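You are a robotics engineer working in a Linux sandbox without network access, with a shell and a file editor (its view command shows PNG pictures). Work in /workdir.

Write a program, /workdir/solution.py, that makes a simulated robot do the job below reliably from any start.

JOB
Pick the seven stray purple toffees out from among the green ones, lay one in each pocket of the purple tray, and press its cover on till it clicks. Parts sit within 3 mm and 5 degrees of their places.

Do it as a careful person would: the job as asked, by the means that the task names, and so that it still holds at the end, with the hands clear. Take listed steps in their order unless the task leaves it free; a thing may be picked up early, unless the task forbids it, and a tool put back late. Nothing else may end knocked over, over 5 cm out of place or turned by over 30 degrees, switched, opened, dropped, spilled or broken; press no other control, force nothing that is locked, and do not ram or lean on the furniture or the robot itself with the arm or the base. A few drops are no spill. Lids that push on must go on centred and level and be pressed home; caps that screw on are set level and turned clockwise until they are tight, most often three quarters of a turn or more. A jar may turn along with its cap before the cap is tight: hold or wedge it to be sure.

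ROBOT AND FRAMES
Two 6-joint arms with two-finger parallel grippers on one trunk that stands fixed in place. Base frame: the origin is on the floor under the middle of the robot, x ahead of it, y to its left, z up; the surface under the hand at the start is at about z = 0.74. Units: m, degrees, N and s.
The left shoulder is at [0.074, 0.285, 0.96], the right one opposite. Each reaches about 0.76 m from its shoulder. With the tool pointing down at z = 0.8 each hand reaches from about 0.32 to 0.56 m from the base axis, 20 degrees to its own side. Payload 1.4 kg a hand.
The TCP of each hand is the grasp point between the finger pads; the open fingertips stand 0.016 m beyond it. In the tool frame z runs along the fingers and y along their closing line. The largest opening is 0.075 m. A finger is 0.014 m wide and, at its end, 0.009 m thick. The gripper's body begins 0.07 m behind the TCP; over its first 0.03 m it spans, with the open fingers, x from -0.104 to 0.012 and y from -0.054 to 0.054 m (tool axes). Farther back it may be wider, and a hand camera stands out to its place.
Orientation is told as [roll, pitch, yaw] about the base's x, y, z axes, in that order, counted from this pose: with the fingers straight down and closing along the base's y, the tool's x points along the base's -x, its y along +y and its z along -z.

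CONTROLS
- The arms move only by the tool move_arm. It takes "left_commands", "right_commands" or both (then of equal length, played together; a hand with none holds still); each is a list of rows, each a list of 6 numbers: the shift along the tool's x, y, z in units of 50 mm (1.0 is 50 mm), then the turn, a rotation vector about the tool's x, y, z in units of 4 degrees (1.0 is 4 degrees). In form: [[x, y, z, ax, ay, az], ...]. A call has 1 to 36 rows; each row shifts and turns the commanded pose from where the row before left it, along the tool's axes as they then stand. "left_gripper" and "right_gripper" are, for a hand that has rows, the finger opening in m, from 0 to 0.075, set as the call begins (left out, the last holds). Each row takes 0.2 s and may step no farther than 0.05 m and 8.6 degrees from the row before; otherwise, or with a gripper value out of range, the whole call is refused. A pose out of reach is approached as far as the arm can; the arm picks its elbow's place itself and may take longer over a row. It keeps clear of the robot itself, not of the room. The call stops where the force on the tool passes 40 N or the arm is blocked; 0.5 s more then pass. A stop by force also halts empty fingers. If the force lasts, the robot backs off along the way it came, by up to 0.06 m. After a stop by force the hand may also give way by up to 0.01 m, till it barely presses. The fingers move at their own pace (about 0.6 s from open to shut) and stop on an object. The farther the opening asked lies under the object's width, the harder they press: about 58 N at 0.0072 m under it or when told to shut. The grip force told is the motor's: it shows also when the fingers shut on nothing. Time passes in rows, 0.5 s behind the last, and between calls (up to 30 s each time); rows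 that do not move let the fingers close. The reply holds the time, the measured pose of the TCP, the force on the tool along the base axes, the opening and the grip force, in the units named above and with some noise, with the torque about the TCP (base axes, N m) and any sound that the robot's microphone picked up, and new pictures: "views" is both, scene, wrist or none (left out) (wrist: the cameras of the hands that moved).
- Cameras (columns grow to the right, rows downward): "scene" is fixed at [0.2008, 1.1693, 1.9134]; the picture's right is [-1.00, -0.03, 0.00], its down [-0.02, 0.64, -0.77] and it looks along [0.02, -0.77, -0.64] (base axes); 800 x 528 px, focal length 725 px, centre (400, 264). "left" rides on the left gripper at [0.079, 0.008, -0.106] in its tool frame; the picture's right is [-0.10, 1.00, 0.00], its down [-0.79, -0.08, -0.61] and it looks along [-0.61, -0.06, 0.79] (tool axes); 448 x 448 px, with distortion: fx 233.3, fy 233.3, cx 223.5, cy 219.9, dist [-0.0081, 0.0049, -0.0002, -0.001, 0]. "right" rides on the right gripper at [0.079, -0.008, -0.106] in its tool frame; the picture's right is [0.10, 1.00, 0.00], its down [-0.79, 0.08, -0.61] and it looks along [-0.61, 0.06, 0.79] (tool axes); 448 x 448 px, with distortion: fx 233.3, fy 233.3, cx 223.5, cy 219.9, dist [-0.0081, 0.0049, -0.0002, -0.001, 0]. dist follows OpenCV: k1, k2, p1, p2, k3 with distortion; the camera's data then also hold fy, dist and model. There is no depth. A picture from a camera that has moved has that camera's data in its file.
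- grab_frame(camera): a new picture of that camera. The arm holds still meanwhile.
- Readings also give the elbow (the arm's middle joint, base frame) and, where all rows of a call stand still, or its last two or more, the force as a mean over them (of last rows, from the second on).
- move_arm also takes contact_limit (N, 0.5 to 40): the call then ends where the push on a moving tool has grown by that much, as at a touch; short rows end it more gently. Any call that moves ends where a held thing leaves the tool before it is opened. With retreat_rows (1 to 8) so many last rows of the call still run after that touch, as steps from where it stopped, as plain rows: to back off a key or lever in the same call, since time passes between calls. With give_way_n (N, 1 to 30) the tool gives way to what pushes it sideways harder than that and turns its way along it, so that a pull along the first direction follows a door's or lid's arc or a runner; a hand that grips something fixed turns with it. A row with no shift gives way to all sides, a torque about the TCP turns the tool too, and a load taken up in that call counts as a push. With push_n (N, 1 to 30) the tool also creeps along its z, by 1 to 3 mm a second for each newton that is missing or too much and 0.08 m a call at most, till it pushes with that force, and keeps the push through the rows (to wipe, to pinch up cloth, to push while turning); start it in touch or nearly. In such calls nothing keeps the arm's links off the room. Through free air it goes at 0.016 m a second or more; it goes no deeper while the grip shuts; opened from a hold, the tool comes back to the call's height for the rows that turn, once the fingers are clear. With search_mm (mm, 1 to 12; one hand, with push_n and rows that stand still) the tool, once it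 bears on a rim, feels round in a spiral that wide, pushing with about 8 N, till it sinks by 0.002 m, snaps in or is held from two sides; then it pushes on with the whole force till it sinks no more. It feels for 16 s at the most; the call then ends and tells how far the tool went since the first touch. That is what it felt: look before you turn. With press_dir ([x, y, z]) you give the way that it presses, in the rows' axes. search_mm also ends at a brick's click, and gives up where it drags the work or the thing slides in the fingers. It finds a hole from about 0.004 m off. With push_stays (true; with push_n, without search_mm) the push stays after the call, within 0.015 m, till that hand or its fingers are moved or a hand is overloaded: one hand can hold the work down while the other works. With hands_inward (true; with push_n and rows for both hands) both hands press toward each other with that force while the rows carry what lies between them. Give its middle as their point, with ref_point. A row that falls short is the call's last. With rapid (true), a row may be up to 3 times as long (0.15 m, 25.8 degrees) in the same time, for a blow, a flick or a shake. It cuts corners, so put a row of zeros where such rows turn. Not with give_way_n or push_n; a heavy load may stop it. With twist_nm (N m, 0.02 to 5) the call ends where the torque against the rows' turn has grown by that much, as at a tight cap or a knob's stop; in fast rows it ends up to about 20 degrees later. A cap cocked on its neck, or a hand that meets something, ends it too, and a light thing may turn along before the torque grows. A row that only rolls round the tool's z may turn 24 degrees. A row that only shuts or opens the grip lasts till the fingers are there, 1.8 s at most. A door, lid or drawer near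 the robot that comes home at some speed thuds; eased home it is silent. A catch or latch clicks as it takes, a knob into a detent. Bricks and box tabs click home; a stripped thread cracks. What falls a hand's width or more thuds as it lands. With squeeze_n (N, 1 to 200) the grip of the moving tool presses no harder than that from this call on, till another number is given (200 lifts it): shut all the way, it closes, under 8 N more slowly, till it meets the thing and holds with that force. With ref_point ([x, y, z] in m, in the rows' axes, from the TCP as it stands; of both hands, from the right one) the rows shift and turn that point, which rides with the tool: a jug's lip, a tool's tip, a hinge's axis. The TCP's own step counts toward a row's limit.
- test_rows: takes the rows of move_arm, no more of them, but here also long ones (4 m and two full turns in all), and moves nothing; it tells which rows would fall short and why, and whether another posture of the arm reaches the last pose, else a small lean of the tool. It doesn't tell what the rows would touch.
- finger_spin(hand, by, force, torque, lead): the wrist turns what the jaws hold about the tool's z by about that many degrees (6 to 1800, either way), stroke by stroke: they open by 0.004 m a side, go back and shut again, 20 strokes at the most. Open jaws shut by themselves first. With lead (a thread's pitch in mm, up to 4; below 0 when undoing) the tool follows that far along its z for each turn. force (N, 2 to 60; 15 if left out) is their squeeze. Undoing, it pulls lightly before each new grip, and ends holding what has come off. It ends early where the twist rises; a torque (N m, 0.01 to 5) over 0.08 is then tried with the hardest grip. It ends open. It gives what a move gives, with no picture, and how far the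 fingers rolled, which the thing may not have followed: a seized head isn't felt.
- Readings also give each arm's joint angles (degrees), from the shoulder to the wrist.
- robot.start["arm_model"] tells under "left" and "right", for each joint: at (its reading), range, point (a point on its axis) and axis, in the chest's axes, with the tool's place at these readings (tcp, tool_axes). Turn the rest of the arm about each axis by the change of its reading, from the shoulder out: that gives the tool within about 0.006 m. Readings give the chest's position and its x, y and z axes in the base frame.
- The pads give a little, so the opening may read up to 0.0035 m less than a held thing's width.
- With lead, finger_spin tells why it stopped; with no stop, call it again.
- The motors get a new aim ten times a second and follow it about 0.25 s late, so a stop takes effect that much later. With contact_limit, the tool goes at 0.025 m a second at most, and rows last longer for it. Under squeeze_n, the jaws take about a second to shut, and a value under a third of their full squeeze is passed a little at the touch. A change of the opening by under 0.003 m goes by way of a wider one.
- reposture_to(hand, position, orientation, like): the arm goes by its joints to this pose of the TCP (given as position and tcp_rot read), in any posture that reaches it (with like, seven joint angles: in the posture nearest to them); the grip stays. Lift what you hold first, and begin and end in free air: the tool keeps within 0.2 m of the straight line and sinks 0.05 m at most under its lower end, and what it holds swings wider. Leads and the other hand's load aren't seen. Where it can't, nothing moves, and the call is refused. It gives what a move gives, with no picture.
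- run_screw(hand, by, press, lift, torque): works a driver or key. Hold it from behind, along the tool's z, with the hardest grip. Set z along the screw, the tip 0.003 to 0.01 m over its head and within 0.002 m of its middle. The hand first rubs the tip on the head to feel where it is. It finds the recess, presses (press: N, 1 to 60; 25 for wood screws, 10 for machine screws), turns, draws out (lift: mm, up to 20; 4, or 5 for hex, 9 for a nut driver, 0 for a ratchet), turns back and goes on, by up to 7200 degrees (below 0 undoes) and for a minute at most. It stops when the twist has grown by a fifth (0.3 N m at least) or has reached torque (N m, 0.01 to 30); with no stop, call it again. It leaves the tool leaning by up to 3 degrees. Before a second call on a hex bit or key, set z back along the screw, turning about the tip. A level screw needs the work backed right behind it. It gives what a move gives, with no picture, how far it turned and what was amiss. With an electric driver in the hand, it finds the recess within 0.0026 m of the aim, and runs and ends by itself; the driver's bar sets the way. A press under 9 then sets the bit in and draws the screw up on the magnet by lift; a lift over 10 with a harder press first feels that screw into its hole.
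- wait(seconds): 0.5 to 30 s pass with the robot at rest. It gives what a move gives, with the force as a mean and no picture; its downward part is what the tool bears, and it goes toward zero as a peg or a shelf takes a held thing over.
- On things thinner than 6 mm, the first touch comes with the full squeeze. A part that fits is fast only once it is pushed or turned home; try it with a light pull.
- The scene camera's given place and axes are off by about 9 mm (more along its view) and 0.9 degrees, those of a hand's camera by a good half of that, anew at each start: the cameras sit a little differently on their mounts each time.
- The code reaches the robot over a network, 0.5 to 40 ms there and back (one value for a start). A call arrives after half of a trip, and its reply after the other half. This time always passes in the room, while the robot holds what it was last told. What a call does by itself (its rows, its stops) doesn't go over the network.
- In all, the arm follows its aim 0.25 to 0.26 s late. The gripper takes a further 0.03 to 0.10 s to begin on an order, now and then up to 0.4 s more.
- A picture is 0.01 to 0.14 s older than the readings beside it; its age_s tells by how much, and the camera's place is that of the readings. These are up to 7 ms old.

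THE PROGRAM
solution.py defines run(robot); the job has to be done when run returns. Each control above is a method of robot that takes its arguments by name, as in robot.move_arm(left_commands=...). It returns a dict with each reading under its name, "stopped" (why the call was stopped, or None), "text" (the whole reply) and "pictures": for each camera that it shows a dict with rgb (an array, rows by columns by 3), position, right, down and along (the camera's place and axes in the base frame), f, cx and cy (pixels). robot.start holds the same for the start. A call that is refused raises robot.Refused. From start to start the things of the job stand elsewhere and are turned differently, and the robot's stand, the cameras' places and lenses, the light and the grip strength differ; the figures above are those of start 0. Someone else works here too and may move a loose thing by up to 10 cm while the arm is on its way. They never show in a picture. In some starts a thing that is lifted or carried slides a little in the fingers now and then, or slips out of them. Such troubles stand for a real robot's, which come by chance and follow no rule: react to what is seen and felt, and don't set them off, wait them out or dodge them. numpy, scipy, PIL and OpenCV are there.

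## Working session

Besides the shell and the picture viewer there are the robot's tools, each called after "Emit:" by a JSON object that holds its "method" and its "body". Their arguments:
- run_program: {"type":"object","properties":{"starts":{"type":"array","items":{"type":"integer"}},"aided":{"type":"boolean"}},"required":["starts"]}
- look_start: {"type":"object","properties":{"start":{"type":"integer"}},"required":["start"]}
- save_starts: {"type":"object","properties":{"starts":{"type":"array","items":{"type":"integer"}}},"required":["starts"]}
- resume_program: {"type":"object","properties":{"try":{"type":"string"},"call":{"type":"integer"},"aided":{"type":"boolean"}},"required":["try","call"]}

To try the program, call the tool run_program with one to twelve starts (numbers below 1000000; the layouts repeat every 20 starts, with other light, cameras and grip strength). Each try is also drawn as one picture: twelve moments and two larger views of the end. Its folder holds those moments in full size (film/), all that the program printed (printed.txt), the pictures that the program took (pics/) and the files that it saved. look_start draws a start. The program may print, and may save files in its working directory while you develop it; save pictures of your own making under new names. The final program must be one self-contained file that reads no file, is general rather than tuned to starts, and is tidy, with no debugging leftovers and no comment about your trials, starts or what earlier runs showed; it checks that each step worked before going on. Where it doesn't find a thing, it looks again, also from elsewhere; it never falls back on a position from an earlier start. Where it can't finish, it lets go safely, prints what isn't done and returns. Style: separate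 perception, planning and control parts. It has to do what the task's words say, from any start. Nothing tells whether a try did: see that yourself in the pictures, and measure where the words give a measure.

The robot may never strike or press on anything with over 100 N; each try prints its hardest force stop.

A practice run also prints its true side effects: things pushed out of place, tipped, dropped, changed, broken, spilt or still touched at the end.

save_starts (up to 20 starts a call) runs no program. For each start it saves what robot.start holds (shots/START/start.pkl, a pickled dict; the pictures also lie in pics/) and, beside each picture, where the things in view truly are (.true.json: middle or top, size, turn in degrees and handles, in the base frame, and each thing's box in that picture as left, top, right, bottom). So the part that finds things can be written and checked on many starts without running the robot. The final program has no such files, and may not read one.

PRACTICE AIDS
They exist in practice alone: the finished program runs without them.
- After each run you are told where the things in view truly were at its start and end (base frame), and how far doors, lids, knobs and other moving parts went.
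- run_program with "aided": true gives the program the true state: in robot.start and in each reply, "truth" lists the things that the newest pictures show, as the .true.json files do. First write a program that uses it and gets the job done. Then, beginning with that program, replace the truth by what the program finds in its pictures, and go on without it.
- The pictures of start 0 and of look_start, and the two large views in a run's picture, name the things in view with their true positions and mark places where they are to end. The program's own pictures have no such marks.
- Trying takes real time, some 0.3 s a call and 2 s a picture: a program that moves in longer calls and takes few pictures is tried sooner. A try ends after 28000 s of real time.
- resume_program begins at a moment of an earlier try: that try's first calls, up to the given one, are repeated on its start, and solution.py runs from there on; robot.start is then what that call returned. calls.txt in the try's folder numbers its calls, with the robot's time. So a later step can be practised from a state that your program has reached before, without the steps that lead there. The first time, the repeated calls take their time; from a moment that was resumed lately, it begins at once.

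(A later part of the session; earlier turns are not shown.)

```bash
cd /workdir && sed -n 480,720p dev/p1.py
```

```text
    while score.max() > least and len(found) < 12:
        best = np.unravel_index(score.argmax(), score.shape)
        found.append(flat_pose(*places[best], z, yaw[best]))
        local = transform(inverse(found[-1]), with_z(places, z))
        score = np.where((np.abs(local[..., :2]) < room).all(2), 0, score)
    return found


def tray_template(x, y):
    plastic = (np.abs(x) < TRAY_HALF[0]) & (np.abs(y) < TRAY_HALF[1])
    weight = np.where(plastic, 1.0, -1.0 * ((np.abs(x) < TRAY_HALF[0] + 0.02) & (np.abs(y) < TRAY_HALF[1] + 0.02)))
    for px, py in POCKETS:
        weight[(np.abs(x - px) < POCKET_HALF[0]) & (np.abs(y - py) < POCKET_HALF[1])] = -0.7
    return weight


def toffee_template(x, y):
    x, y = np.abs(x) / MM, np.abs(y) / MM
    return np.select([(x < 15) & (y < 18), (x < 15) & (y < 29), (x < 21) & (y < 35)], [0.15, 1.0, -0.6], 0.0)


def handle_template(x, y):
    x, y = np.abs(x) / MM, np.abs(y) / MM
    return np.select([(x < 8) & (y < 25), (x < 18) & (y < 40), (x < 30) & (y < 52)], [1.0, 0.0, -0.3], 0.0)


def plastic_colour(view):
    return np.clip(view.purple / 0.3, 0, 1) * np.clip((view.soft[..., 2] - 0.35) / 0.25, 0, 1)


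def crimp_colour(view):
    return np.clip((view.purple - 0.08) / 0.17, 0, 1) * np.clip((0.6 - view.soft[..., 2]) / 0.25, 0, 1)


def find_tray(eye, centre, reach):
    top, places = eye.from_above(plastic_colour(eye.view), centre, reach + 0.14, TABLE_Z + 0.012, 3 * MM)
    score, yaw = template_search(top, places, tray_template, 0.16, np.arange(0, 360, 4) * DEG)
    for guess in peaks(score, yaw, places, TABLE_Z, 0.25, TRAY_HALF)[:1]:
        return follow_tray(eye, guess)
    return None


def follow_tray(eye, tray, close=False):
    """The tray's pose near where it was, or None. Close up, only a part of it has to show."""
    if close:
        return eye.level([(match_tray, tray)], lambda hits: hits.sum() >= 30, eye.doubt())
    return eye.level([(match_tray, tray)], border_found, max(eye.doubt(), 1))


def search_bin(eye, guess, reach, turn, step):
    """The pose on a grid round the guess at which the bin's outline best divides tinted from clear."""
    tint = np.where((eye.view.soft[..., 1] > 0.45) & (eye.view.tint > -0.06), eye.view.tint, np.nan)
    outline = bin_outline((inverse(guess) @ eye.camera())[:3, 3])[::2]
    pairs = outline + np.array([-0.7, 0.7])[:, None, None] * step * with_z(BIN_BORDER_OUT[::2])
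    span = np.linspace(-reach, reach, 2 * round(reach / step) + 1)
    shifts = np.array(list(product(span, span, (0,))))
    found = []
    for yaw in np.linspace(-turn, turn, 2 * round(turn * 0.2 / step) + 1):
        turned = guess @ flat_pose(0, 0, 0, yaw)
        inside, outside = eye.look_up(tint, transform(turned, pairs)[:, None] + shifts[:, None])
        score = np.nansum(np.clip((inside - outside) / 0.04, -1, 1), axis=1) - np.linalg.norm(shifts, axis=1) / reach
        found.append((score.max(), shifted(turned, *shifts[score.argmax()])))
    dbg('bin score', max(f[0] for f in found))
    return max(found, key=lambda scored: scored[0])[1]


def find_bin(eye, guess, reach, turn, believable=lambda hits: hits.sum() >= 12):
    """The bin's pose near the guess, or None. The eye is levelled on it and on the toffees that lie in it."""
    for step, test in ((10 * MM, np.any), (4 * MM, believable)):
        guess = search_bin(eye, guess, reach, turn, step)
        things, camera = [(match_bin, guess)], eye.camera()[:3, 3]
        for toffee in find_toffees(eye, guess[:3, 3], 0.19):
            if toffee[2, 3] < LYING_Z + 2.5 * step and beyond(guess, BIN_HALF, toffee[:3, 3]) < 0:
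                ray = toffee[:3, 3] - camera
                things.append((match_toffee, flat_pose(*(camera + ray * (LYING_Z - camera[2]) / ray[2]), yaw_of(toffee))))
        guess, reach, turn = eye.level(things, test, max(eye.doubt(), 1)), 28 * MM, 4 * DEG
        if guess is None:
            break
    return guess


def three_walls(hits):
    return hits.sum() >= 24 and sum(hits[BIN_BORDER_OUT @ out > 0.5].sum() >= 4 for out in SIDES) >= 3


def fit_toffee(eye, guess):
    return eye.fit(match_toffee, flattened(guess), np.array([10 * MM, 10 * MM, 6 * MM, 0.7 * DEG, 0.7 * DEG, 8 * DEG]), WIDE)


def find_toffees(eye, centre, reach, z=LYING_Z):
    """The purple toffees that show clearly within reach of centre."""
    top, places = eye.from_above(crimp_colour(eye.view), centre, reach + 0.04, z, 2 * MM)
    score, yaw = template_search(top, places, toffee_template, 0.042, np.arange(0, 180, 6) * DEG)
    score[np.linalg.norm(places - centre[:2], axis=2) > reach] = 0
    guesses = peaks(score, yaw, places, z, 0.45, (0.027, 0.05))
    fits = [fit_toffee(eye, guess) for guess in guesses]
    dbg('toffees', [((f.pose[:3, 3] / MM).round().astype(int).tolist(), round(float(f.hits.mean()), 2)) for f in fits])
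    return [fit.pose for fit in fits if fit.hits.mean() > 0.55]


def follow_toffee(eye, toffee):
    """The toffee's pose near where it was, or None."""
    fit = fit_toffee(eye, toffee)
    dbg('toffee', fit.pose[:3, 3] / MM, yaw_of(fit.pose) / DEG, fit.hits.mean())
    if fit.hits.mean() > 0.6:
        return fit.pose
    for found in find_toffees(eye, toffee[:3, 3], 15 * MM, toffee[2, 3]):
        return max(both_ways(found), key=lambda way: way[:3, 0] @ toffee[:3, 0])
    return None


def toffee_top():
    x, y = np.meshgrid(np.arange(-11, 12.0), np.arange(-17, 18.0))
    return np.dstack([x, y, 8 * np.sqrt((1 - (x / 18) ** 2) * (1 - (y / 23) ** 2))]) * MM


TOFFEE_TOP = toffee_top()


def wrapper_print(eye, toffee):
    """The print on a toffee's top, freed of the lighting, as a unit vector."""
    pixels = eye.view.project(transform(inverse(eye.camera()) @ toffee, TOFFEE_TOP)).astype(np.float32)
    shade = np.log(cv2.remap(eye.view.soft, pixels, None, cv2.INTER_LINEAR) + 0.03)
    hue = shade - shade.mean(2, keepdims=True)
    parts = hue - hue.mean((0, 1)), shade - cv2.GaussianBlur(shade, (0, 0), 3)
    return np.concatenate([part.ravel() / (np.linalg.norm(part) + 1e-6) for part in parts]) / np.sqrt(2)


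def follow_held_toffee(eye, toffee, first_print):
    """The pose of a toffee in the fingers, which may have slid or swivelled in them; None if it is lost."""
    def slid(along, up, swivel):
        return toffee @ small_move(np.array([0, along * MM, up * MM, swivel * DEG, 0, 0]))

    def likeness(slide):
        return wrapper_print(eye, slid(*slide)) @ first_print

    as_before = likeness((0, 0, 0))
    dbg('held', as_before, likeness((-1, 0, 0)), likeness((1, 0, 0)))
    if as_before > max(0.7, likeness((-1, 0, 0)), likeness((1, 0, 0))):
        return toffee
    best = np.array(max(product(np.arange(-21, 22, 1.5), (0, -6, -12), range(-45, 46, 15)), key=likeness))
    for share in (1, 1, 0.5, 0.5, 0.25):
        steps = np.array(list(product((0, -1, 1), (0, -1, 1), (0, -5, 5)))) * share
        best = max(best + steps * (1, 1.5, 1), key=likeness)
    dbg('slipped', best, likeness(best))
    if likeness(best) < max(0.6, as_before + 0.03):
        return toffee if as_before > 0.6 else None
    fit = eye.fit(match_toffee, slid(*best), np.array([0.3 * MM, 2 * MM, 2 * MM, 5 * DEG, 0.3 * DEG, 0.3 * DEG]), NARROW)
    both_ends = min(fit.hits[TOFFEE_EDGE_OUT[:, 1] == end].mean() for end in (-1, 1)) >= 0.6
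    dbg('refit', gap(np.eye(4), inverse(toffee) @ fit.pose) / ([MM] * 3 + [DEG] * 3), fit.hits.mean(), both_ends)
    return fit.pose if both_ends else slid(*best)


def pocket_state(eye, pocket):
    """'empty', 'filled' (a toffee sits in it as it should) or 'unclear'."""
    floor = transform(pocket, np.array(list(product((-9, 0, 9), range(-22, 23, 4), (-8,)))) * MM)
    bare = (eye.look_up(eye.view.green, floor) > 0.45) & (eye.look_up(eye.view.purple, floor) < 0.1)
    if bare.mean() > 0.95:
        return "empty"
    rim = with_z(rectangle_points(POCKET_HALF + 3 * MM, 2 * MM, 0)[0], DECK_H - POCKET_FLOOR_H - TOFFEE_HALF[2])
    deck = eye.look_up(eye.view.soft[..., 2], transform(pocket, rim))
    covered = deck < 0.45 * np.nanmedian(deck)
    dbg('pocket', bare.mean(), covered.sum(), np.nanmin(deck) / np.nanmedian(deck), np.isfinite(deck).mean())
    return "filled" if bare.mean() < 0.3 and covered.sum() <= 1 and np.isfinite(deck).mean() > 0.7 else "unclear"


def fit_cover(eye, guess, radii=WIDE):
    return eye.fit(match_cover, guess, np.array([8 * MM, 8 * MM, 5 * MM, 2 * DEG, 2 * DEG, 5 * DEG]), radii)


def follow_cover(eye, cover):
    """The cover's pose near where it was, or None."""
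    cover = eye.fit(match_handle, cover, np.array([10 * MM, 10 * MM, 2 * MM, 0.3 * DEG, 0.3 * DEG, 6 * DEG]), WIDE).pose
    fit = fit_cover(eye, cover)
    dbg('cover', fit.pose[:3, 3] / MM, rotvec(fit.pose[:3, :3] @ flattened(fit.pose)[:3, :3].T)[:2] / DEG, yaw_of(fit.pose) / DEG, fit.hits.mean())
    return fit.pose if fit.hits.mean() > 0.45 else None


def follow_held_cover(eye, cover):
    """The pose of the cover in the fingers, which may have slid or swivelled in them; None if it is lost."""
    hits = eye.hits(match_cover, cover, 1.2).mean()
    starts = [cover @ pose(pos=(0, 0, HANDLE_H)) @ small_move(np.array([0, 0, -drop * MM, swivel * DEG, 0, 0]))
              @ pose(pos=(0, 0, -HANDLE_H)) for drop, swivel in product((0, 6), (0, -6, 6))]
    best = max((fit_cover(eye, start) for start in starts[:1 if hits > 0.6 else None]), key=lambda fit: fit.hits.sum())
    dbg('cover held', hits, gap(np.eye(4), inverse(cover) @ best.pose) / ([MM] * 3 + [DEG] * 3), best.hits.mean())
    if best.hits.mean() < hits + 0.12:
        return cover if hits > 0.3 else None
    return best.pose if best.hits.mean() > 0.4 else None


def find_cover(eye, centre, reach):
    top, places = eye.from_above(plastic_colour(eye.view), centre, reach + 0.06, TABLE_Z + HANDLE_H, 2 * MM)
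    score, yaw = template_search(top, places, handle_template, 0.06, np.arange(0, 180, 6) * DEG)
    for guess in peaks(score, yaw, places, TABLE_Z, 0.5, (0.03, 0.04))[:4]:
        cover = follow_cover(eye, guess)
        if cover is not None:
            return cover
    return None


class Surroundings:
    """What is in the fingers' way round a place: toffees, whatever can't be seen, the bin's walls and the tray."""

    CELL, TOFFEE_TOP_Z = 1 * MM, LYING_Z + TOFFEE_HALF[2] + 1 * MM

    def __init__(self, eye, bin_pose, tray, centre, reach, toffee=None):
        blue, places = eye.from_above(eye.view.soft[..., 2], centre, reach, LYING_Z, self.CELL)
        taken = ~(blue > 0.6 * np.nanpercentile(blue, 70))
        if toffee is not None:
            camera = eye.camera()[:3, 3]
            at_its_height = camera + (with_z(places, LYING_Z) - camera) * (toffee[2, 3] - camera[2]) / (LYING_Z - camera[2])
            taken &= beyond(toffee, TOFFEE_HALF[:2], at_its_height) > 2.5 * MM
        taken = cv2.morphologyEx(taken.astype(np.uint8), cv2.MORPH_OPEN, np.ones((3, 3), np.uint8))
        taken = cv2.morphologyEx(taken, cv2.MORPH_CLOSE, np.ones((5, 5), np.uint8))
        self.distance = self.CELL * (cv2.distanceTransform(1 - taken, cv2.DIST_L2, 3)
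                                     - cv2.distanceTransform(taken, cv2.DIST_L2, 3))
        self.corner, self.bin, self.tray, self.toffee = places[0, 0], bin_pose, tray, toffee
        self.in_bin = beyond(bin_pose, BIN_HALF, centre) < 0
        dbg_map(self, blue, taken)

    def from_toffees(self, points):
        level = np.nan_to_num(sample(self.distance, (points[..., :2] - self.corner) / self.CELL), nan=-0.02)
        return np.maximum(level, points[..., 2] - self.TOFFEE_TOP_Z).min(-1)

    def from_walls(self, points):
        outside = beyond(self.bin, BIN_HALF, points)
        rim = TABLE_Z + np.interp(transform(inverse(self.bin), points)[..., 1], *BIN_RIM_PROFILE)
        wall = np.maximum(-outside - BIN_WALL if self.in_bin else outside, points[..., 2] - rim)
        tray = np.maximum(beyond(self.tray, TRAY_HALF, points), points[..., 2] - TABLE_Z - DECK_H)
        return np.minimum(wall, tray).min(-1)

    def room(self, points):
        """The least distance from the points to anything; negative inside it."""
        return np.minimum(self.from_toffees(points), self.from_walls(points))
```

```bash
cd /workdir && cat dev/p2.py
```

```text
# ------------------------------------------------------------------ planning

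LIFT = 62 * MM              # takes a toffee from the bin's floor over its rim
TIP_ABOVE_BASE = 5.5 * MM   # how far the fingertips stay above a toffee's underside
SLIDING_OPENING = 12 * MM

# The tool's pose in the thing's frame as it grips, and as it comes down, which is tilted next to a wall.
Grip = namedtuple("Grip", "tool entry opening cost")


class Kinematics:
    """The arm's joints as the robot describes them."""

    def __init__(self, start, side):
        model = start["arm_model"][side]
        self.used = [i for i, axis in enumerate(model["axis"]) if np.any(axis)]
        chest = pose(np.array(start["chest axes"]).T, start["chest position"])
        self.at = np.array(model["at"])[self.used] * DEG
        self.limits = np.array(model["range"])[self.used] * DEG + (3 * DEG, -3 * DEG)
        self.limits[2, 0] = max(self.limits[2, 0], 25 * DEG)
        self.points = transform(chest, np.array(model["point"])[self.used])
        axes = np.array(model["axis"])[self.used] @ chest[:3, :3].T
        self.axes = axes / np.linalg.norm(axes, axis=1)[:, None]
        self.tool = chest @ pose(orthonormal(np.array(model["tool_axes"]).T), model["tcp"])

    def bearing(self, pos):
        return np.arctan2(pos[1] - self.points[0, 1], pos[0] - self.points[0, 0])

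    def distance(self, pos):
        return np.linalg.norm(pos[:2] - self.points[0, :2])

    def forward(self, joints):
        frame, points, axes = np.eye(4), [], []
        for turn, point, axis in zip(rotation(self.axes * (joints - self.at)[:, None]), self.points, self.axes):
            points.append(transform(frame, point))
            axes.append(frame[:3, :3] @ axis)
            frame = frame @ pose(turn, point - turn @ point)
        frame = frame @ self.tool
        return frame, np.vstack([np.cross(axes, frame[:3, 3] - points).T, np.transpose(axes)])

    def solve(self, goal):
        """Joint angles that reach the goal with some room to spare, or None."""
        bearing = self.bearing(goal[:3, 3])
        roll = wrap(bearing - yaw_of(goal @ pose(FINGERS_DOWN)))
        if abs(roll) > np.abs(self.limits[5]).max() + 15 * DEG:
            return None
        joints = np.array([bearing * np.sign(self.axes[0, 2]), 0.6, 1.7, 0.9, np.pi / 2,
                           roll * np.sign(self.axes[5] @ self.tool[:3, 2])])
        weight = np.array([1, 1, 1, 0.2, 0.2, 0.2])
        for _ in range(14):
            joints = np.clip(joints, *self.limits.T)
            frame, jac = self.forward(joints)
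            error, jac = weight * gap(frame, goal), jac * weight[:, None]
            if np.linalg.norm(error) < 2e-5:
                return joints
            step = np.linalg.solve(jac.T @ jac + 1e-5 * np.eye(6), jac.T @ error)
            joints = joints + step * min(1, 0.5 / np.abs(step).max())
        return None


def clears_plate(tool, opening):
    """Whether the gripper and its camera keep clear of the robot's own plate."""
    jaw = opening / 2 / MM
    corners = [(x, side * y, z) for side in (-1, 1) for x, y, z in (
        (7, jaw + 18, 0), (12, max(jaw + 26, 35), -70), (-60, max(jaw + 26, 45), -70), (29, 10, -90), (95, 15, -100))]
    at = transform(tool, np.array(corners) * MM)
    return not np.any((at[:, 0] < PLATE_X + 2 * MM) & (at[:, 2] < PLATE_Z))


def grip_on(heading, lean, tip_height, along=0.0):
    """The tool's pose in a thing's frame, along being towards the side away from the camera.

    tip_height is how far the fingers' lowest corner stays above the thing's origin.
    """
    drop = FINGER_REACH * np.cos(lean) + FINGER_HALF_WIDTH * abs(np.sin(lean))
    offset = along - 10 * MM * np.sin(lean)
    return tool_pose((offset * np.cos(heading), offset * np.sin(heading), tip_height + drop), heading, lean)


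def toffee_grips():
    for heading, lean, along, opening in product((90, -90), (-15, -10, -5, 0, 8), range(-15, 16, 5), (42, 37)):
        tool = grip_on(heading * DEG, lean * DEG, TIP_ABOVE_BASE - TOFFEE_HALF[2], along * MM)
        yield Grip(tool, tool, opening * MM, 0.2 * abs(lean + 8) + 0.15 * abs(along) + (42 - opening))


TOFFEE_GRIPS = sorted(toffee_grips(), key=lambda grip: grip.cost)
FINGER_EDGES = np.array([(x, y, z) for first, last, thickness, z in FINGER_STEPS
                         for x in np.linspace(first, last, (last - first) // 7 + 1) for y in (0, thickness)]) * MM


def finger_points(tool, opening):
    """Points on the fingers' lower edges."""
    one = FINGER_EDGES + (0, opening / 2, 0)
    return transform(tool, np.vstack([one, one * (1, -1, 1)]))


def tilted(grip, tilt):
    """The grip with an entry that is tilted sideways about the fingertips."""
    if tilt == 0:
        return grip
    pivot = pose(pos=(0, 0, FINGER_REACH - 5 * MM))
    entry = grip.tool @ pivot @ pose(rotation([tilt, 0, 0])) @ inverse(pivot)
    lowest = finger_points(entry, grip.opening)[:, 2].min() + TOFFEE_HALF[2]
    return grip._replace(entry=shifted(entry, z=max(2 * MM - lowest, 0)), cost=grip.cost + 0.4 * abs(tilt) / DEG)


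def ranked_grips(toffee, surroundings, wanted_room=5 * MM):
    """Grips whose fingers fit between the neighbours, best first; the hand should stay over the bin."""
    ranked = []
    for upright in TOFFEE_GRIPS:
        overhang = beyond(surroundings.bin, BIN_HALF, transform(toffee @ upright.tool, BODY_END)) * surroundings.in_bin
        best = -np.inf
        for tilt in (0, 8, -8, 15, -15):
            grip = tilted(upright, tilt * DEG)
            points = finger_points(toffee @ grip.entry, grip.opening)
            wall = surroundings.from_walls(points)
            room = min(wall, surroundings.from_toffees(points))
            if room > 1 * MM and wall > best + 1 * MM:
                ranked.append(grip._replace(cost=grip.cost + (4 * max(wanted_room - room, 0) + 0.3 * max(overhang, 0)) / MM))
            best = max(best, wall)
            if best > wanted_room:
                break
    return sorted(ranked, key=lambda grip: grip.cost)


def can_take(hand, toffee, grip):
    return hand.can_work_at(toffee @ grip.entry, grip.opening) and (
        grip.entry is grip.tool or hand.can_work_at(toffee @ grip.tool, 35 * MM))


def camera_x(hand, tool):
    return (tool @ hand.eye.mount)[0, 3]


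def way_to_put(hand, place, tool, opening, least_camera_x=0.0):
    """The place, turned so that the hand can put its load there and see past the plate; or None."""
    for way in sorted(both_ways(place), key=lambda way: (way @ tool)[0, 0]):
        if camera_x(hand, way @ tool) >= least_camera_x and hand.can_work_at(way @ tool, opening):
            return way
    return None


def plan_move(hand, toffee, grips, places):
    """A grip on the toffee and the number of the first place that it can be taken to with it; or None."""
    feasible = {}
    for in_sight, (number, place) in product((True, False), enumerate(places)):
        least_camera_x = in_sight * min(PLATE_X - 10 * MM, place[0, 3] - 0.125 + hand.eye.mount[0, 3])
        for index, grip in enumerate(grips):
            if index not in feasible:
                feasible[index] = can_take(hand, toffee, grip)
            if feasible[index] and way_to_put(hand, place, grip.tool, 38 * MM, least_camera_x) is not None:
                return grip, number
    return None


def can_grip(hand, toffee):
    """Whether the hand could grip the toffee if it lay alone."""
    return any(can_take(hand, toffee, grip) for grip in TOFFEE_GRIPS)


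def presses_on(hand, toffee):
    """The poses in which the hand can set its fingertips on the toffee's back."""
    presses = [toffee @ grip_on(heading * DEG, lean * DEG, TOFFEE_HALF[2])
               for lean, heading in product((-10, 0, 10), (0, 180, 90, -90))]
    return [press for press in presses if hand.can_work_at(press, SLIDING_OPENING)]


TOFFEE_FOOT = with_z(np.vstack([rectangle_points(TOFFEE_HALF[:2], 6 * MM, 1 * MM)[0], [(0, 0), (0, 0.015), (0, -0.015)]]))


def plan_slide(hand, surroundings):
    """A pressing pose on a toffee that can't be gripped, and a shift to where it can; or None."""
    toffee, shifts = surroundings.toffee, []
    foot = transform(toffee, TOFFEE_FOOT)
    for shift in np.array(list(product(range(-40, 41, 5), range(-40, 41, 5), (0,)))) * MM:
        swept = foot + shift * np.array([0.33, 0.66, 1])[:, None, None]
        pushed = -surroundings.from_toffees(swept).min()
        if pushed < 8 * MM and surroundings.from_walls(swept[-1]) > 2 * MM and np.linalg.norm(shift) >= 10 * MM:
            shifts.append((np.linalg.norm(shift) + 4 * max(pushed + 2 * MM, 0), *shift[:2]))
    presses = [press for press in presses_on(hand, toffee) if surroundings.room(finger_points(press, SLIDING_OPENING)) > 1 * MM]
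    for _, x, y in sorted(shifts):
        there = shifted(toffee, x, y)
        ends = [press for press in presses if hand.reaches(shifted(press, x, y), SLIDING_OPENING)
                and surroundings.from_walls(finger_points(shifted(press, x, y), SLIDING_OPENING)) > 1 * MM]
        if ends and any(can_take(hand, shifted(there, x=-4 * MM), grip) for grip in ranked_grips(there, surroundings)[:40]):
            return ends[0], (x, y)
    return None


def clear_places(surroundings, taker, takers_bin):
    """The roomiest places in the bin, in its frame, from which the taker can grip a toffee with reach to spare."""
    grips = [grip_on(heading * DEG, -15 * DEG, TIP_ABOVE_BASE - TOFFEE_HALF[2]) for heading in (90, -90)]
    points = np.vstack([TOFFEE_FOOT, with_z(rectangle_points(np.array([30, 14]) * MM, 7 * MM, 0)[0])])
    spots = np.array(list(product(range(-105, 106, 5), range(-80, 81, 5), (0,)))) * MM
    scored = []
    for yaw in np.arange(0, 180, 15) * DEG:
        place = flat_pose(0, 0, LYING_Z - TABLE_Z, yaw)
        rooms = surroundings.room(transform(surroundings.bin, transform(place, points) + spots[:, None]))
        for spot, room in zip(spots[rooms > 0], rooms[rooms > 0]):
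            scored.append((min(room, 12 * MM) - 0.03 * taker.arm.distance(transform(takers_bin, spot)), shifted(place, *spot)))
    tried, places = [], []
    for _, place in sorted(scored, key=lambda pair: -pair[0]):
        if all(apart(place, other) > 20 * MM or abs(wrap(yaw_of(place) - yaw_of(other), np.pi)) > 40 * DEG for other in tried):
            tried.append(place)
            if any(all(taker.can_work_at(shifted(takers_bin @ place @ grip, x, y), 42 * MM)
                       for x, y in ((-0.015, 0), (0.01, 0.015))) for grip in grips):
                places.append(place)
        if len(places) == 8:
            break
    return places


def viewpoint(hand, target, distance, turns=(0, 25, 50, -25, 75, -50), leans=(0, 10, 20, 30), rise=0.4):
    """A pose that shows the target clear of the fingers and of the plate, or None.

    turns are from the arm's own direction, in degrees like the leans; rise is the
    tangent of the angle by which the target lies above the picture's middle.
    """
    ray = np.array([0, -rise, 1]) / np.hypot(rise, 1)
    bearing = hand.arm.bearing(target)
    for turn, lean, farther in product(turns, leans, (0, 0.015, 0.03)):
        tool = tool_pose((0, 0, 0), bearing + np.sign(bearing) * turn * DEG, lean * DEG)
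        tool[:3, 3] = target - transform(tool @ hand.eye.mount, ray * (distance + farther))
        camera = (tool @ hand.eye.mount)[:3, 3]
        past_plate = camera[0] + (target[0] - 0.035 - camera[0]) * (camera[2] - PLATE_Z) / (camera[2] - target[2])
        if past_plate > PLATE_X and tool[2, 3] > target[2] + 0.074 and hand.reaches(tool, 42 * MM):
            return tool
    return None


def plan_cover_grip(hand, cover, tray):
    """A grip on the handle, across it or else over its ends, and the cover's place to go with it."""
    home = shifted(tray, z=COVER_HOME_H)
    for headings, opening in (((90, -90), 34 * MM), ((0, 180), 66 * MM)):
        for lean, heading in product((-8, 0, 6, 12, 18, 24, 30), headings):
            tool = grip_on(heading * DEG, lean * DEG, 2 * COVER_HALF[2] + 4 * MM)
            if hand.can_work_at(cover @ tool, opening, 40 * MM) and way_to_put(hand, home, tool, opening) is not None:
                return Grip(tool, tool, opening, 0)
    return None


# ------------------------------------------------------------------- control

class Setback(Exception):
    """A step didn't work; the job is taken up again from a new look."""


@dataclass
class Load:
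    """What a hand carries."""

    tool: np.ndarray        # the tool's pose in the thing's frame
    taken_at: np.ndarray    # the tool's pose when it gripped
    follow: callable        # finds the thing's pose in the newest picture from a guess


class Hand:
    """Moves one arm, in poses as its eye believes them to be."""

    def __init__(self, robot, side):
        self.robot, self.side = robot, side
        self.arm = Kinematics(robot.start, side)
        self.reply = robot.start
        self.command = self.reading()
        self.eye = Eye(inverse(self.reading()) @ View(robot.start["pictures"][side]).pose)
        self.interrupted = False
        self.sounds = []
        self.load = None

    def read(self, name):
        return self.reply[self.side + "_" + name]

    def reading(self):
        turn = Rotation.from_euler("xyz", self.read("tcp_rot"), degrees=True).as_matrix()
        return pose(turn @ FINGERS_DOWN, self.read("position"))

    def pose(self):
        reading = self.reading()
        return moved(reading, self.eye.offset(self.arm.bearing(reading[:3, 3])))

    def holds(self):
        return self.read("width") > 8 * MM and self.read("grasp_force") > 4

    def as_read(self, goal):
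        return moved(goal, -self.eye.offset(self.arm.bearing(goal[:3, 3])))

    def reaches(self, goal, opening):
        command = self.as_read(goal)
        return clears_plate(command, opening) and self.arm.solve(command) is not None

    def can_work_at(self, goal, opening, lift=LIFT):
        return self.reaches(goal, opening) and self.reaches(shifted(goal, z=lift), opening)

    def play(self, path, opening=None, rest=0, look=True, **options):
        """Run through the commanded poses, then take a picture."""
        rows = []
        for before, after in zip([self.command] + path, path):
            step = inverse(before) @ after
            rows.append(np.r_[step[:3, 3] / 0.05, rotvec(step[:3, :3]) / (4 * DEG)].tolist())
        options[self.side + "_commands"] = rows + [[0.0] * 6] * rest
        if opening is not None:
            options[self.side + "_gripper"] = float(np.clip(opening, 0, FULL_OPENING))
        self.reply = self.robot.move_arm(views="wrist" if look else "none", **options)
        self.sounds.append(str(self.reply.get("heard", "")))
        self.interrupted = bool(self.reply["stopped"]) or any("out of reach" in key for key in self.reply)
        if self.interrupted:
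            self.command = self.reading()
        elif path:
            self.command = path[-1]
        if look:
            reading = self.reading()
            self.eye.take(self.reply["pictures"][self.side], reading, self.arm.bearing(reading[:3, 3]))

    def straight(self, command, step=0.035, **options):
        way = gap(self.command, command)
        count = int(max(np.linalg.norm(way[:3]) / step, np.linalg.norm(way[3:]) / (7 * DEG))) + 1
        path = [moved(self.command, way * (i + 1) / count) for i in range(count)]
        self.follow(path, **options)

    def follow(self, path, **options):
        while len(path) > 30:
            self.play(path[:30], **dict(options, look=False))
            if self.interrupted:
                return self.play([], **dict(options, rest=1))
            path = path[30:]
        self.play(path, **options)

    def go(self, goal, **options):
        self.straight(self.as_read(goal), **options)

    def nudge(self, six, **options):
        """Move the command by so much, which also works off the joints' friction."""
        self.straight(moved(self.command, np.asarray(six, float)), **options)

    def rise(self, height, **options):
        self.straight(pose(self.command[:3, :3], self.command[:3, 3] * (1, 1, 0)
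                           + (0, 0, self.reading()[2, 3] + height)), step=0.02, **options)

    def grip(self, opening, rest=3, **options):
        self.play([], opening=opening, rest=rest, **options)

    def swing(self, goal, **options):
        """Go by the joints, which keeps clear of their limits, and never dip below the ends."""
        command = self.as_read(goal)
        first = np.array(self.read("joint angles"))[self.arm.used] * DEG
        last = self.arm.solve(command)
        if last is None:
            return self.straight(command, **options)
        lowest = min(self.command[2, 3], command[2, 3])
        fine = [self.arm.forward(first + (last - first) * share)[0] for share in np.linspace(0, 1, 21)]
        ways = np.array([gap(a, b) for a, b in zip(fine, fine[1:])])
        count = int(20 * max(np.linalg.norm(ways[:, :3], axis=1).max() / 0.033,
                             np.linalg.norm(ways[:, 3:], axis=1).max() / (7 * DEG))) + 1
        path = [self.arm.forward(first + (last - first) * i / count)[0] for i in range(count)]
        path = [shifted(frame, z=max(lowest - frame[2, 3], 0)) for frame in path] + [command]
        start = gap(self.command, path[1])
        near = np.linalg.norm(start[:3]) < 0.048 and np.linalg.norm(start[3:]) < 8.3 * DEG
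        self.follow(path[1:] if near else [moved(self.command, start / 2)] + path[1:], **options)

    def steer(self, aim, good_enough, tries=7):
        """Nudge towards the pose that aim() reads from the newest picture; True once it is there."""
        for attempt in range(tries + 1):
            goal = aim()
            error = gap(self.pose(), goal)
            dbg('steer', error / ([MM] * 3 + [DEG] * 3))
            if good_enough(inverse(goal) @ self.pose()):
                return True
            if attempt == tries or np.linalg.norm(gap(self.reading(), self.command)[:3]) > 12 * MM:
                return False
            self.nudge(error * (1 if np.linalg.norm(error[:3]) > 4 * MM else 0.8), step=0.015)
```

```bash
cd /workdir && cat dev/p3.py; cat dev/harness.py
```

```text
def within(x, y, z, turn):
    """A test for steer: the tool is no farther off than this along and about its own axes."""
    return lambda off: (np.abs(off[:3, 3]) < (x, y, z)).all() and np.linalg.norm(rotvec(off[:3, :3])) < turn


def check(condition, what):
    if not condition:
        raise Setback(what)


def need(found, what):
    check(found is not None, what)
    return found


class Job:
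    """The steps of the job, each checked before the next."""

    LEFT_ENTRY = tool_pose((0.32, 0.15, 0.95), -30 * DEG, 10 * DEG)
    PARKED = {"left": tool_pose((0.28, 0.40, 0.98), 0), "right": tool_pose((0.32, -0.38, 0.95), 0)}
    TRAY_LOOKOUTS = [(0.28, -0.33), (0.31, -0.52), (0.3, -0.15), (0.45, -0.35), (0.33, 0.0), (0.45, -0.55)]
    LOOKOUTS = list(product((0.27, 0.42), (-0.55, -0.4, -0.25, -0.1, 0.05, 0.17)))
    COVER_LOOKOUTS = [(0.52, -0.3), (0.5, -0.5), (0.4, -0.3), (0.5, -0.12), (0.3, -0.35), (0.35, -0.55), (0.35, 0.0)]

    def __init__(self, robot):
        self.left, self.right = Hand(robot, "left"), Hand(robot, "right")
        self.active = self.left
        self.tray = None
        self.states = ["unclear"] * len(POCKETS)
        self.loose = []         # purple toffees that are not in a pocket
        self.misses = []        # where a grip failed
        self.bins = {}          # the bin's pose as each hand saw it last

    # The hands

    def work_with(self, hand):
        """Get the other hand out of the way and this one ready."""
        if hand is not self.active:
            if self.active is self.left and self.left.pose()[2, 3] < 0.93:
                self.left.swing(self.LEFT_ENTRY, look=False)
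            self.active.swing(self.PARKED[self.active.side], look=False)
            self.active = hand
            if hand is self.left:
                hand.swing(self.LEFT_ENTRY, look=False)
        if not hand.eye.calibrated:
            self.calibrate(hand)
        return hand

    def calibrate(self, hand):
        """Find the fingertips against the bare table until two pictures agree."""
        inwards = 1 if hand is self.right else -1
        mounts = []
        for y, yaw, lean in ((0.2, 0, 20), (0.25, 10, 25), (0.15, 20, 20), (0.3, -15, 15), (0.1, 25, 25), (0.2, 35, 30),
                             (0.35, 0, 10), (0.3, -30, 20)):
            hand.swing(tool_pose((0.44, -inwards * y, 0.94), inwards * yaw * DEG, lean * DEG), opening=FULL_OPENING)
            mount = find_fingertips(hand.eye.view, hand.eye.mount, hand.read("width"))
            dbg('mount', None if mount is None else mount[:3, 3] / MM)
            if mount is None:
                continue
            for earlier in mounts:
                if np.linalg.norm(gap(earlier, mount)[:3]) < 1.2 * MM:
                    hand.eye.mount, hand.eye.calibrated = moved(earlier, gap(earlier, mount) / 2), True
                    return
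            mounts.append(mount)
        raise Setback(f"the {hand.side} fingertips don't show clearly")

    def check_hold(self, hand):
        """Make sure that the load is still there, and note how it sits in the fingers now."""
        check(hand.holds(), "the load slipped out")
        if camera_x(hand, hand.pose()) > PLATE_X - 5 * MM:
            thing = need(hand.load.follow(hand.pose() @ inverse(hand.load.tool)), "the load has shifted")
            hand.load.tool = inverse(thing) @ hand.pose()

    def release(self, hand):
        hand.grip(hand.read("width") + 6.5 * MM, look=False)
        hand.load = None
        hand.rise(LIFT, look=False)

    def set_down(self, hand, tool):
        """Lower the load from above this pose of the tool until it lies, and let go."""
        hand.go(shifted(tool, z=20 * MM), look=False)
        hand.nudge(gap(hand.pose(), shifted(tool, z=-3 * MM)), step=0.008, look=False)
        self.release(hand)

    def recover(self, setback):
        """Put back what is held, and get the hand up out of the way."""
        print("Trying again:", setback)
        hand = self.active
        if hand.holds() and hand.load is not None:
            hand.rise(max(hand.load.taken_at[2, 3] + LIFT - hand.pose()[2, 3], 0), look=False)
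            hand.swing(shifted(hand.load.taken_at, z=LIFT), look=False)
            self.set_down(hand, hand.load.taken_at)
        elif hand.holds():
            self.release(hand)
        hand.load = None
        if hand.pose()[2, 3] < 0.82:
            hand.rise(0.835 - hand.pose()[2, 3], look=False)

    # Looking

    def look_at(self, hand, target, distance, **options):
        """Take a picture of the target; False if there is no pose for it."""
        tool = viewpoint(self.work_with(hand), np.asarray(target), distance, **options)
        if tool is not None:
            hand.swing(tool, opening=None if hand.load else 4 * MM)
        return tool is not None

    def locate_tray(self):
        last_seen = [] if self.tray is None else [self.tray[:2, 3]]
        for x, y in last_seen + self.TRAY_LOOKOUTS:
            if self.look_at(self.right, (x, y, TABLE_Z), 0.3, leans=(-15, -5, 5, 15, 25)):
                tray = find_tray(self.right.eye, (x, y), 0.2)
                if tray is not None:
                    self.tray = tray
                    return
        raise Setback("the tray is not to be seen")

    def inspect_tray(self):
        """Look into every pocket, from elsewhere too if one is unclear."""
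        if self.tray is None:
            self.locate_tray()
        self.states = ["unclear"] * len(POCKETS)
        for distance, leans in ((0.235, (-20, -15, -10, -5, 0, 10)), (0.27, (-10, 0, 10, 20)), (0.25, (10, 20, 0))):
            check(self.look_at(self.right, shifted(self.tray, x=0.01)[:3, 3], distance, leans=leans, rise=0.46),
                 "the tray is out of reach")
            tray = follow_tray(self.right.eye, self.tray)
            if tray is None:
                self.locate_tray()
                continue
            self.tray = tray
            self.states = [pocket_state(self.right.eye, pocket) if state == "unclear" else state
                           for pocket, state in zip(pocket_poses(tray), self.states)]
            dbg(self.states)
            if "unclear" not in self.states:
                return
        self.note_toffees(find_toffees(self.right.eye, self.tray[:3, 3], 0.15, TABLE_Z + DECK_H + 4 * MM))

    def pockets(self, state):
        """The numbers of the pockets in that state, those nearest the plate first since they are hardest to see."""
        poses = pocket_poses(self.tray)
        return sorted((i for i, now in enumerate(self.states) if now == state), key=lambda i: poses[i][0, 3])

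    def note_toffees(self, found):
        for toffee in found:
            if all(apart(toffee, pocket_poses(self.tray)[i]) > 12 * MM for i in self.pockets("filled")):
                self.loose = [other for other in self.loose if apart(other, toffee) > 25 * MM] + [toffee]

    def locate_bin(self):
        """Search for the bin, beginning where it was last seen or else beside the tray."""
        likely = self.bins.get(self.right, shifted(self.tray, 0.06, 0.32))[:2, 3]
        for x, y in [likely - (0, 0.04)] + sorted(self.LOOKOUTS, key=lambda spot: np.linalg.norm(spot - likely))[:8]:
            if self.look_at(self.right, (x, y, LYING_Z), 0.3, rise=0.25):
                found = find_bin(self.right.eye, flat_pose(x, y + 0.04, TABLE_Z, -90 * DEG), 0.15, 40 * DEG, three_walls)
                if found is not None:
                    self.bins[self.right] = found
                    return
        raise Setback("the bin is not to be seen")

    def follow_bin(self, hand, reach=50 * MM):
        """Bring the bin's pose up to date by the hand's newest picture; False if too little of it shows."""
        found = find_bin(hand.eye, self.bins.get(hand, self.bins[self.right]), reach, 8 * DEG)
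        if found is not None:
            self.bins[hand] = found
        return found is not None

    def survey(self):
        """Look into the bin, then farther round, until as many loose toffees are known as there are pockets to fill."""
        self.locate_bin()
        middle = self.bins[self.right][:3, 3]
        in_bin = [transform(self.bins[self.right], (x, y, 0))[:2] for x, y in ((-0.07, 0), (0.08, 0.04), (0.08, -0.05))]
        between = (middle[:2] + self.tray[:2, 3]) / 2
        self.note_toffees(find_toffees(self.right.eye, middle, 0.25))
        for x, y in in_bin + sorted(self.LOOKOUTS, key=lambda spot: np.linalg.norm(spot - between)):
            if len(self.loose) >= len(POCKETS) - self.states.count("filled"):
                break
            if self.look_at(self.right, (x, y, LYING_Z), 0.28, rise=0.33):
                self.note_toffees(find_toffees(self.right.eye, np.array([x, y]), 0.22))
        check(self.loose, "no more purple toffees are to be seen")

    def examine(self, hand, toffee):
        """A close look at a toffee and the room round it."""
        if hand in self.bins:
            toffee = self.bins[hand] @ inverse(self.bins[self.right]) @ toffee
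        check(self.look_at(hand, toffee[:3, 3], 0.2, rise=0.36), "a toffee is out of reach")
        if beyond(self.bins[self.right], BIN_HALF, toffee[:3, 3]) < 0.06:
            self.follow_bin(hand)
        found = find_toffees(hand.eye, toffee[:3, 3], 45 * MM, toffee[2, 3])
        check(found, "a toffee is gone")
        toffee = flattened(min(found, key=lambda other: apart(other, toffee)))
        return Surroundings(hand.eye, self.bins.get(hand, self.bins[self.right]), self.tray, toffee[:3, 3], 0.11, toffee)

    def failures_at(self, toffee):
        return sum(apart(toffee, miss) < 35 * MM for miss in self.misses)

    def plan(self, hand, toffee, places):
        """Examine the toffee; its pose, a grip and the number of the place to take it to, or None."""
        seen = self.examine(hand, toffee)
        grips = ranked_grips(seen.toffee, seen, (5 + 4 * self.failures_at(toffee)) * MM)
        move = plan_move(hand, seen.toffee, grips, places)
        dbg('plan', len(grips), None if move is None else (move[1], round(move[0].cost, 1), move[0].opening, (rotvec(move[0].tool[:3, :3].T @ move[0].entry[:3, :3]) / DEG).round(), seen.room(finger_points(seen.toffee @ move[0].entry, move[0].opening)).round(4)))
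        return None if move is None else (seen.toffee, *move)

    # Toffees

    def pick(self, hand, toffee, grip):
        """Take the toffee and lift it."""
        def above(height):
            def aim():
                nonlocal toffee
                toffee = flattened(need(follow_toffee(hand.eye, toffee), "a toffee is gone"))
                return shifted(toffee @ grip.entry, z=height)
            return aim

        hand.swing(shifted(toffee @ grip.entry, z=LIFT), opening=grip.opening)
        hand.go(above(22 * MM)())
        slack = (grip.opening - 2 * TOFFEE_HALF[0]) / 4
        check(hand.steer(above(17 * MM), within(3 * MM, min(slack, 1.5 * MM), 4 * MM, 2.5 * DEG)), "the hand won't settle")
        hand.nudge(gap(hand.pose(), toffee @ grip.entry), step=0.008)
        if not hand.steer(above(0), within(4 * MM, 2 * slack, 1.5 * MM, 4 * DEG), tries=2):
            check(gap(toffee @ grip.entry, hand.pose())[2] < 4 * MM, "the fingers met something")
        if grip.entry is not grip.tool:
            hand.grip(33.5 * MM, rest=1, look=False)
            hand.nudge(gap(hand.pose(), toffee @ grip.tool), look=False)
        hand.grip(0, rest=6, squeeze_n=20)
        check(hand.holds() and abs(hand.read("width") - 2 * TOFFEE_HALF[0]) < 3.5 * MM, "the grip missed")
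        toffee = need(follow_toffee(hand.eye, toffee), "the grip missed")
        first_print = wrapper_print(hand.eye, toffee)
        hand.load = Load(inverse(toffee) @ hand.pose(), hand.pose(),
                         lambda guess: follow_held_toffee(hand.eye, guess, first_print))
        dbg('grip', hand.load.tool[:3, 3] / MM, 'planned', grip.tool[:3, 3] / MM)
        hand.rise(LIFT + 4 * MM)
        self.check_hold(hand)

    def aim_at_tray(self, place, height, close=True):
        """The right hand's pose that has its load this high above a place on the tray, by the newest picture."""
        self.check_hold(self.right)
        self.tray = need(follow_tray(self.right.eye, self.tray, close), "the tray has moved")
        return shifted(self.tray @ place @ self.right.load.tool, z=height)

    def misfit(self, place, points):
        """How far these points of the right hand's load are from where they belong on the tray."""
        return transform(inverse(self.tray @ place) @ self.right.pose() @ inverse(self.right.load.tool), points) - points

    def deliver(self, step):
        """Do a step that takes the load to the tray; while the load is still held, look for the tray and try again."""
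        for _ in range(2):
            try:
                return step()
            except Setback as setback:
                check(self.right.holds(), str(setback))
                print("Trying again:", setback)
                self.right.rise(max(0.835 - self.right.pose()[2, 3], 0), look=False)
                self.locate_tray()
        return step()

    def put_in_pocket(self, number):
        hand = self.right
        pocket = need(way_to_put(hand, pocket_poses(self.tray)[number], hand.load.tool, 38 * MM), "the pocket is out of reach")
        place, corners, depth = inverse(self.tray) @ pocket, underside(TOFFEE_HALF), DECK_H - POCKET_FLOOR_H

        def lined_up(_):
            off = self.misfit(place, corners)
            return np.abs(off[:, :2]).max() < 1.1 * MM and np.abs(off[:, 2] - depth - 3 * MM).max() < 3 * MM

        stage = shifted(pocket @ hand.load.tool, z=depth + 55 * MM)
        hand.swing(shifted(stage, x=max(PLATE_X + 25 * MM - camera_x(hand, stage), 0)))
        hand.go(self.aim_at_tray(place, depth + 16 * MM, close=False))
        hand.nudge(gap(hand.pose(), self.aim_at_tray(place, depth + 3 * MM)), step=0.008)
        for _ in range(3):
            hand.steer(lambda: self.aim_at_tray(place, depth + 3 * MM), lined_up)
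            hand.nudge(gap(hand.pose(), shifted(self.tray @ place @ hand.load.tool, z=1.3 * MM)), step=0.004)
            for again in (True, False):
                error = gap(hand.pose(), self.aim_at_tray(place, 1.3 * MM))
                dbg('sunk', self.misfit(place, corners).ravel() / MM)
                if self.misfit(place, corners)[:, 2].max() < depth - 2.8 * MM:
                    return self.release(hand)
                if again:
                    hand.nudge(error * (0.5, 0.5, 0.7, 0, 0, 0), step=0.004)
            hand.rise(7 * MM)
        raise Setback("a toffee won't go into its pocket")

    def fill_pocket(self, toffee):
        """Take the toffee to an empty pocket with the right hand; False if it can't."""
        hand, numbers = self.right, self.pockets("empty") + self.pockets("unclear")
        plan = can_grip(hand, toffee) and self.plan(hand, toffee, [pocket_poses(self.tray)[number] for number in numbers])
        if not plan:
            return False
        self.pick(hand, *plan[:2])
        self.deliver(lambda: self.put_in_pocket(numbers[plan[2]]))
        self.inspect_tray()
        return True

    def bring_nearer(self, toffee):
        """Have the left hand lay the toffee on a clear place within the right hand's reach; False if it can't."""
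        hand, right_bin = self.left, self.bins[self.right]
        if not can_grip(hand, toffee):
            return False
        middle = transform(right_bin, (0.03, 0, LYING_Z - TABLE_Z))
        check(self.look_at(hand, middle, 0.27, rise=0.42) and self.follow_bin(hand, 90 * MM), "the bin has moved")
        places = clear_places(Surroundings(hand.eye, self.bins[hand], self.tray, middle, 0.17), self.right, right_bin)
        dbg('places', [((p[:2, 3] / MM).round().tolist(), round(yaw_of(p) / DEG)) for p in places])
        plan = places and self.plan(hand, toffee, [self.bins[hand] @ place for place in places])
        if not plan:
            return False
        self.pick(hand, *plan[:2])
        way = need(way_to_put(hand, self.bins[hand] @ places[plan[2]], plan[1].tool, 38 * MM), "the clear place is out of reach")
        place = inverse(self.bins[hand]) @ way
        hand.swing(shifted(way @ plan[1].tool, z=LIFT + 4 * MM))
        self.check_hold(hand)
        check(self.follow_bin(hand, 30 * MM), "the bin has moved")
        self.set_down(hand, self.bins[hand] @ place @ hand.load.tool)
        self.loose.append(right_bin @ place)
        return True

    def slide_free(self, hand, toffee):
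        """Draw the toffee to where it can be gripped, with the fingertips on its back; False if the hand can't."""
        if not presses_on(hand, toffee):
            return False
        seen = self.examine(hand, toffee)
        plan = plan_slide(hand, seen)
        dbg('slide', plan and plan[1])
        if plan is None:
            return False
        press, shift = plan
        hand.swing(shifted(press, z=LIFT), opening=SLIDING_OPENING)
        found = flattened(need(follow_toffee(hand.eye, seen.toffee), "a toffee is gone"))
        press = found @ inverse(seen.toffee) @ press
        hand.go(shifted(press, z=12 * MM), look=False)
        hand.nudge(gap(hand.pose(), shifted(press, z=-6 * MM)), step=0.005, look=False)
        hand.nudge(np.r_[np.multiply(shift, 1 + 3 * MM / np.linalg.norm(shift)), 0, 0, 0, 0], step=0.004, look=False)
        hand.rise(LIFT, look=False)
        self.loose.append(shifted(toffee, *shift))
        return True

    def move_on(self, toffee):
        """Take the toffee one step towards a pocket. After two failed grips, sliding it comes first."""
        grips = [lambda: self.fill_pocket(toffee), lambda: self.bring_nearer(toffee)]
        slides = [lambda: self.slide_free(self.right, toffee), lambda: self.slide_free(self.left, toffee)]
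        failures = self.failures_at(toffee)
        try:
            steps = slides + grips if failures % 3 == 2 else grips + slides
            check(any(step() for step in steps), "there is no way to grip a toffee")
        except Setback:
            self.misses.append(toffee)
            raise
        if failures % 3 == 2:
            self.misses.append(toffee)

    def fill_tray(self):
        setbacks, stale = 0, True
        for _ in range(60):
            try:
                if stale:
                    self.loose = []
                    self.inspect_tray()
                if self.states.count("filled") == len(POCKETS):
                    return True
                if stale or not self.loose:
                    self.survey()
                stale = False
                self.loose.sort(key=lambda toffee: (self.failures_at(toffee), self.right.arm.distance(toffee[:3, 3])))
                dbg('NEXT', self.loose[0][:3, 3] / MM, yaw_of(self.loose[0]) / DEG)
                self.move_on(self.loose.pop(0))
            except Setback as setback:
                self.recover(setback)
                setbacks, stale = setbacks + 1, True
                if setbacks > 5:
                    break
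        return False

    # The cover

    def locate_cover(self):
        for x, y in self.COVER_LOOKOUTS:
            if self.look_at(self.right, (x, y, TABLE_Z + HANDLE_H), 0.24, rise=0.33):
                cover = find_cover(self.right.eye, (x, y), 0.2)
                if cover is not None:
                    return cover
        raise Setback("the cover is not to be seen")

    def take_cover(self, cover):
        """Grip the handle and lift."""
        hand = self.right
        grip = need(plan_cover_grip(hand, cover, self.tray), "the cover is out of reach")

        def above(height):
            def aim():
                nonlocal cover
                cover = need(follow_cover(hand.eye, cover), "the cover has moved")
                return shifted(cover @ grip.tool, z=height)
            return aim

        hand.swing(shifted(cover @ grip.tool, z=40 * MM), opening=grip.opening)
        check(hand.steer(above(28 * MM), within(3 * MM, 2.5 * MM, 5 * MM, 2.5 * DEG)), "the hand won't settle")
        hand.nudge(gap(hand.pose(), cover @ grip.tool), step=0.01)
        hand.steer(above(0), within(2 * MM, 2 * MM, 2 * MM, 1.5 * DEG), tries=4)
        hand.grip(0, rest=6, squeeze_n=45)
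        check(hand.holds(), "the grip missed the handle")
        cover = need(follow_cover(hand.eye, cover), "the grip missed the handle")
        hand.load = Load(inverse(cover) @ hand.pose(), hand.pose(), lambda guess: follow_held_cover(hand.eye, guess))
        hand.rise(45 * MM)
        self.check_hold(hand)

    def press_cover_on(self):
        hand = self.right
        home = need(way_to_put(hand, shifted(self.tray, z=COVER_HOME_H), hand.load.tool, 30 * MM), "the tray is out of reach")
        place, rim = inverse(self.tray) @ home, underside(COVER_HALF * (1, 1, 0))

        def lined_up(_):
            off = self.misfit(place, rim)
            return np.abs(off[:, :2]).max() < 1.2 * MM and np.abs(off[:, 2] - 14 * MM).max() < 3.5 * MM

        hand.swing(shifted(home @ hand.load.tool, z=55 * MM))
        hand.go(self.aim_at_tray(place, 26 * MM, close=False))
        hand.nudge(gap(hand.pose(), self.aim_at_tray(place, 14 * MM)), step=0.008)
        hand.steer(lambda: self.aim_at_tray(place, 14 * MM), lined_up)
        hand.sounds.clear()
        hand.nudge(gap(hand.pose(), shifted(self.tray @ place @ hand.load.tool, z=2 * MM)), step=0.004)
        for _ in range(8):
            self.aim_at_tray(place, 0)
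            dbg('off', self.misfit(place, rim).ravel() / MM)
            clicked = any("snap" in sound or "click" in sound for sound in hand.sounds)
            hand.nudge((0, 0, -4 * MM, 0, 0, 0))
            if clicked:
                break
        hand.rise(-1 * MM, look=False)
        check(clicked, "the cover didn't click")
        self.release(hand)

    def close_tray(self):
        for _ in range(5):
            try:
                self.take_cover(self.locate_cover())
                self.deliver(self.press_cover_on)
                self.look_at(self.right, self.tray[:3, 3], 0.27, leans=(-10, 0, 10))
                return True
            except Setback as setback:
                self.recover(setback)
        return False

    def run(self):
        if not self.fill_tray():
            print("Not done:", len(POCKETS) - self.states.count("filled"), "pockets lack a toffee, and the cover is off.")
        elif not self.close_tray():
            print("Not done: the cover is not pressed on.")
        else:
            print("Done.")


def run(robot):
    Job(robot).run()


import pickle as _pk, traceback as _tb
class _Spy:
    def __init__(s,r): s._r=r; s.start=r.start; s.Refused=r.Refused; s.log=[('start',{},r.start,'')]
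    def __getattr__(s,n):
        f=getattr(s._r,n)
        def g(*a,**k):
            r=f(*a,**k); who='>'.join(x.name for x in _tb.extract_stack()[:-1] if x.filename==g.__code__.co_filename and x.name not in("run","play","straight","follow","fill_tray","close_tray","<lambda>","deliver"))
            s.log.append((n,k,r,who)); h='left' if 'left_commands' in k else 'right'
            if n!='test_rows' and h+'_position' in r:
                _tr.append(f"{len(s.log)-1} {r['time']} {who} {h[0]} {r[h+'_position']} {r[h+'_tcp_rot']} F{r[h+'_force']} w{r[h+'_width']} g{r[h+'_grasp_force']} {r['stopped'] or ''} {[(a,v) for a,v in r.items() if 'reach' in a or 'sound' in a or 'hear' in a] or ''}")
            return r
        return g
_tr=[]
def dbg(*a): _tr.append('   # '+' '.join(str(np.round(x,2)) if isinstance(x,(np.ndarray,float)) else str(x) for x in a))
_run=run
def run(robot):
    spy=_Spy(robot); np.set_printoptions(suppress=True,linewidth=200)
    try: _run(spy)
    finally:
        _pk.dump(spy.log,open('log.pkl','wb')); open('trace.txt','w').write('\n'.join(_tr)+'\n')
_maps=[]
def dbg_map(s,blue,taken):
    import os
    if os.path.exists('calls.txt') or 'runs' in os.getcwd():
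        _maps.append(0); im=np.dstack([np.clip(np.nan_to_num(blue)*200,0,255)]*3).astype('uint8'); im[...,2]=np.maximum(im[...,2],taken*140); cv2.imwrite(f'map{len(_maps):02d}.png',im)
```

```bash
cd /workdir && cat dev/tr.sh && ls runs | tail -30 && dev/tr.sh runs/015_start3 76 92 260
```

```text
#!/bin/bash
# tr.sh RUN from to : compact trace between call numbers
awk -v a=$2 -v b=$3 '/^[0-9]/{on=($1>=a&&$1<=b)} on' /workdir/runs/$1/trace.txt | sed -E 's/fill_tray>|move_on>|<genexpr>>|close_tray>|>follow|>swing|fill_pocket>//g; s/ +/ /g; s/\[ /[/g; s/ \]/]/g; s/ F\[[^]]*\]/&/' | cut -c1-${4:-170}
002_start0
003_start0
004_start0
004_start4
004_start8
005_start15
006_start0
007_start8
008_start8
009_start0
010_start13
011_start3
012_start16
012_start3
012_start5
013_start3
014_start3
015_start0
015_start3
015_start6
015_start7
016_start7awk: fatal: cannot open file `/workdir/runs/runs/015_start3/trace.txt' for reading: No such file or directory
```

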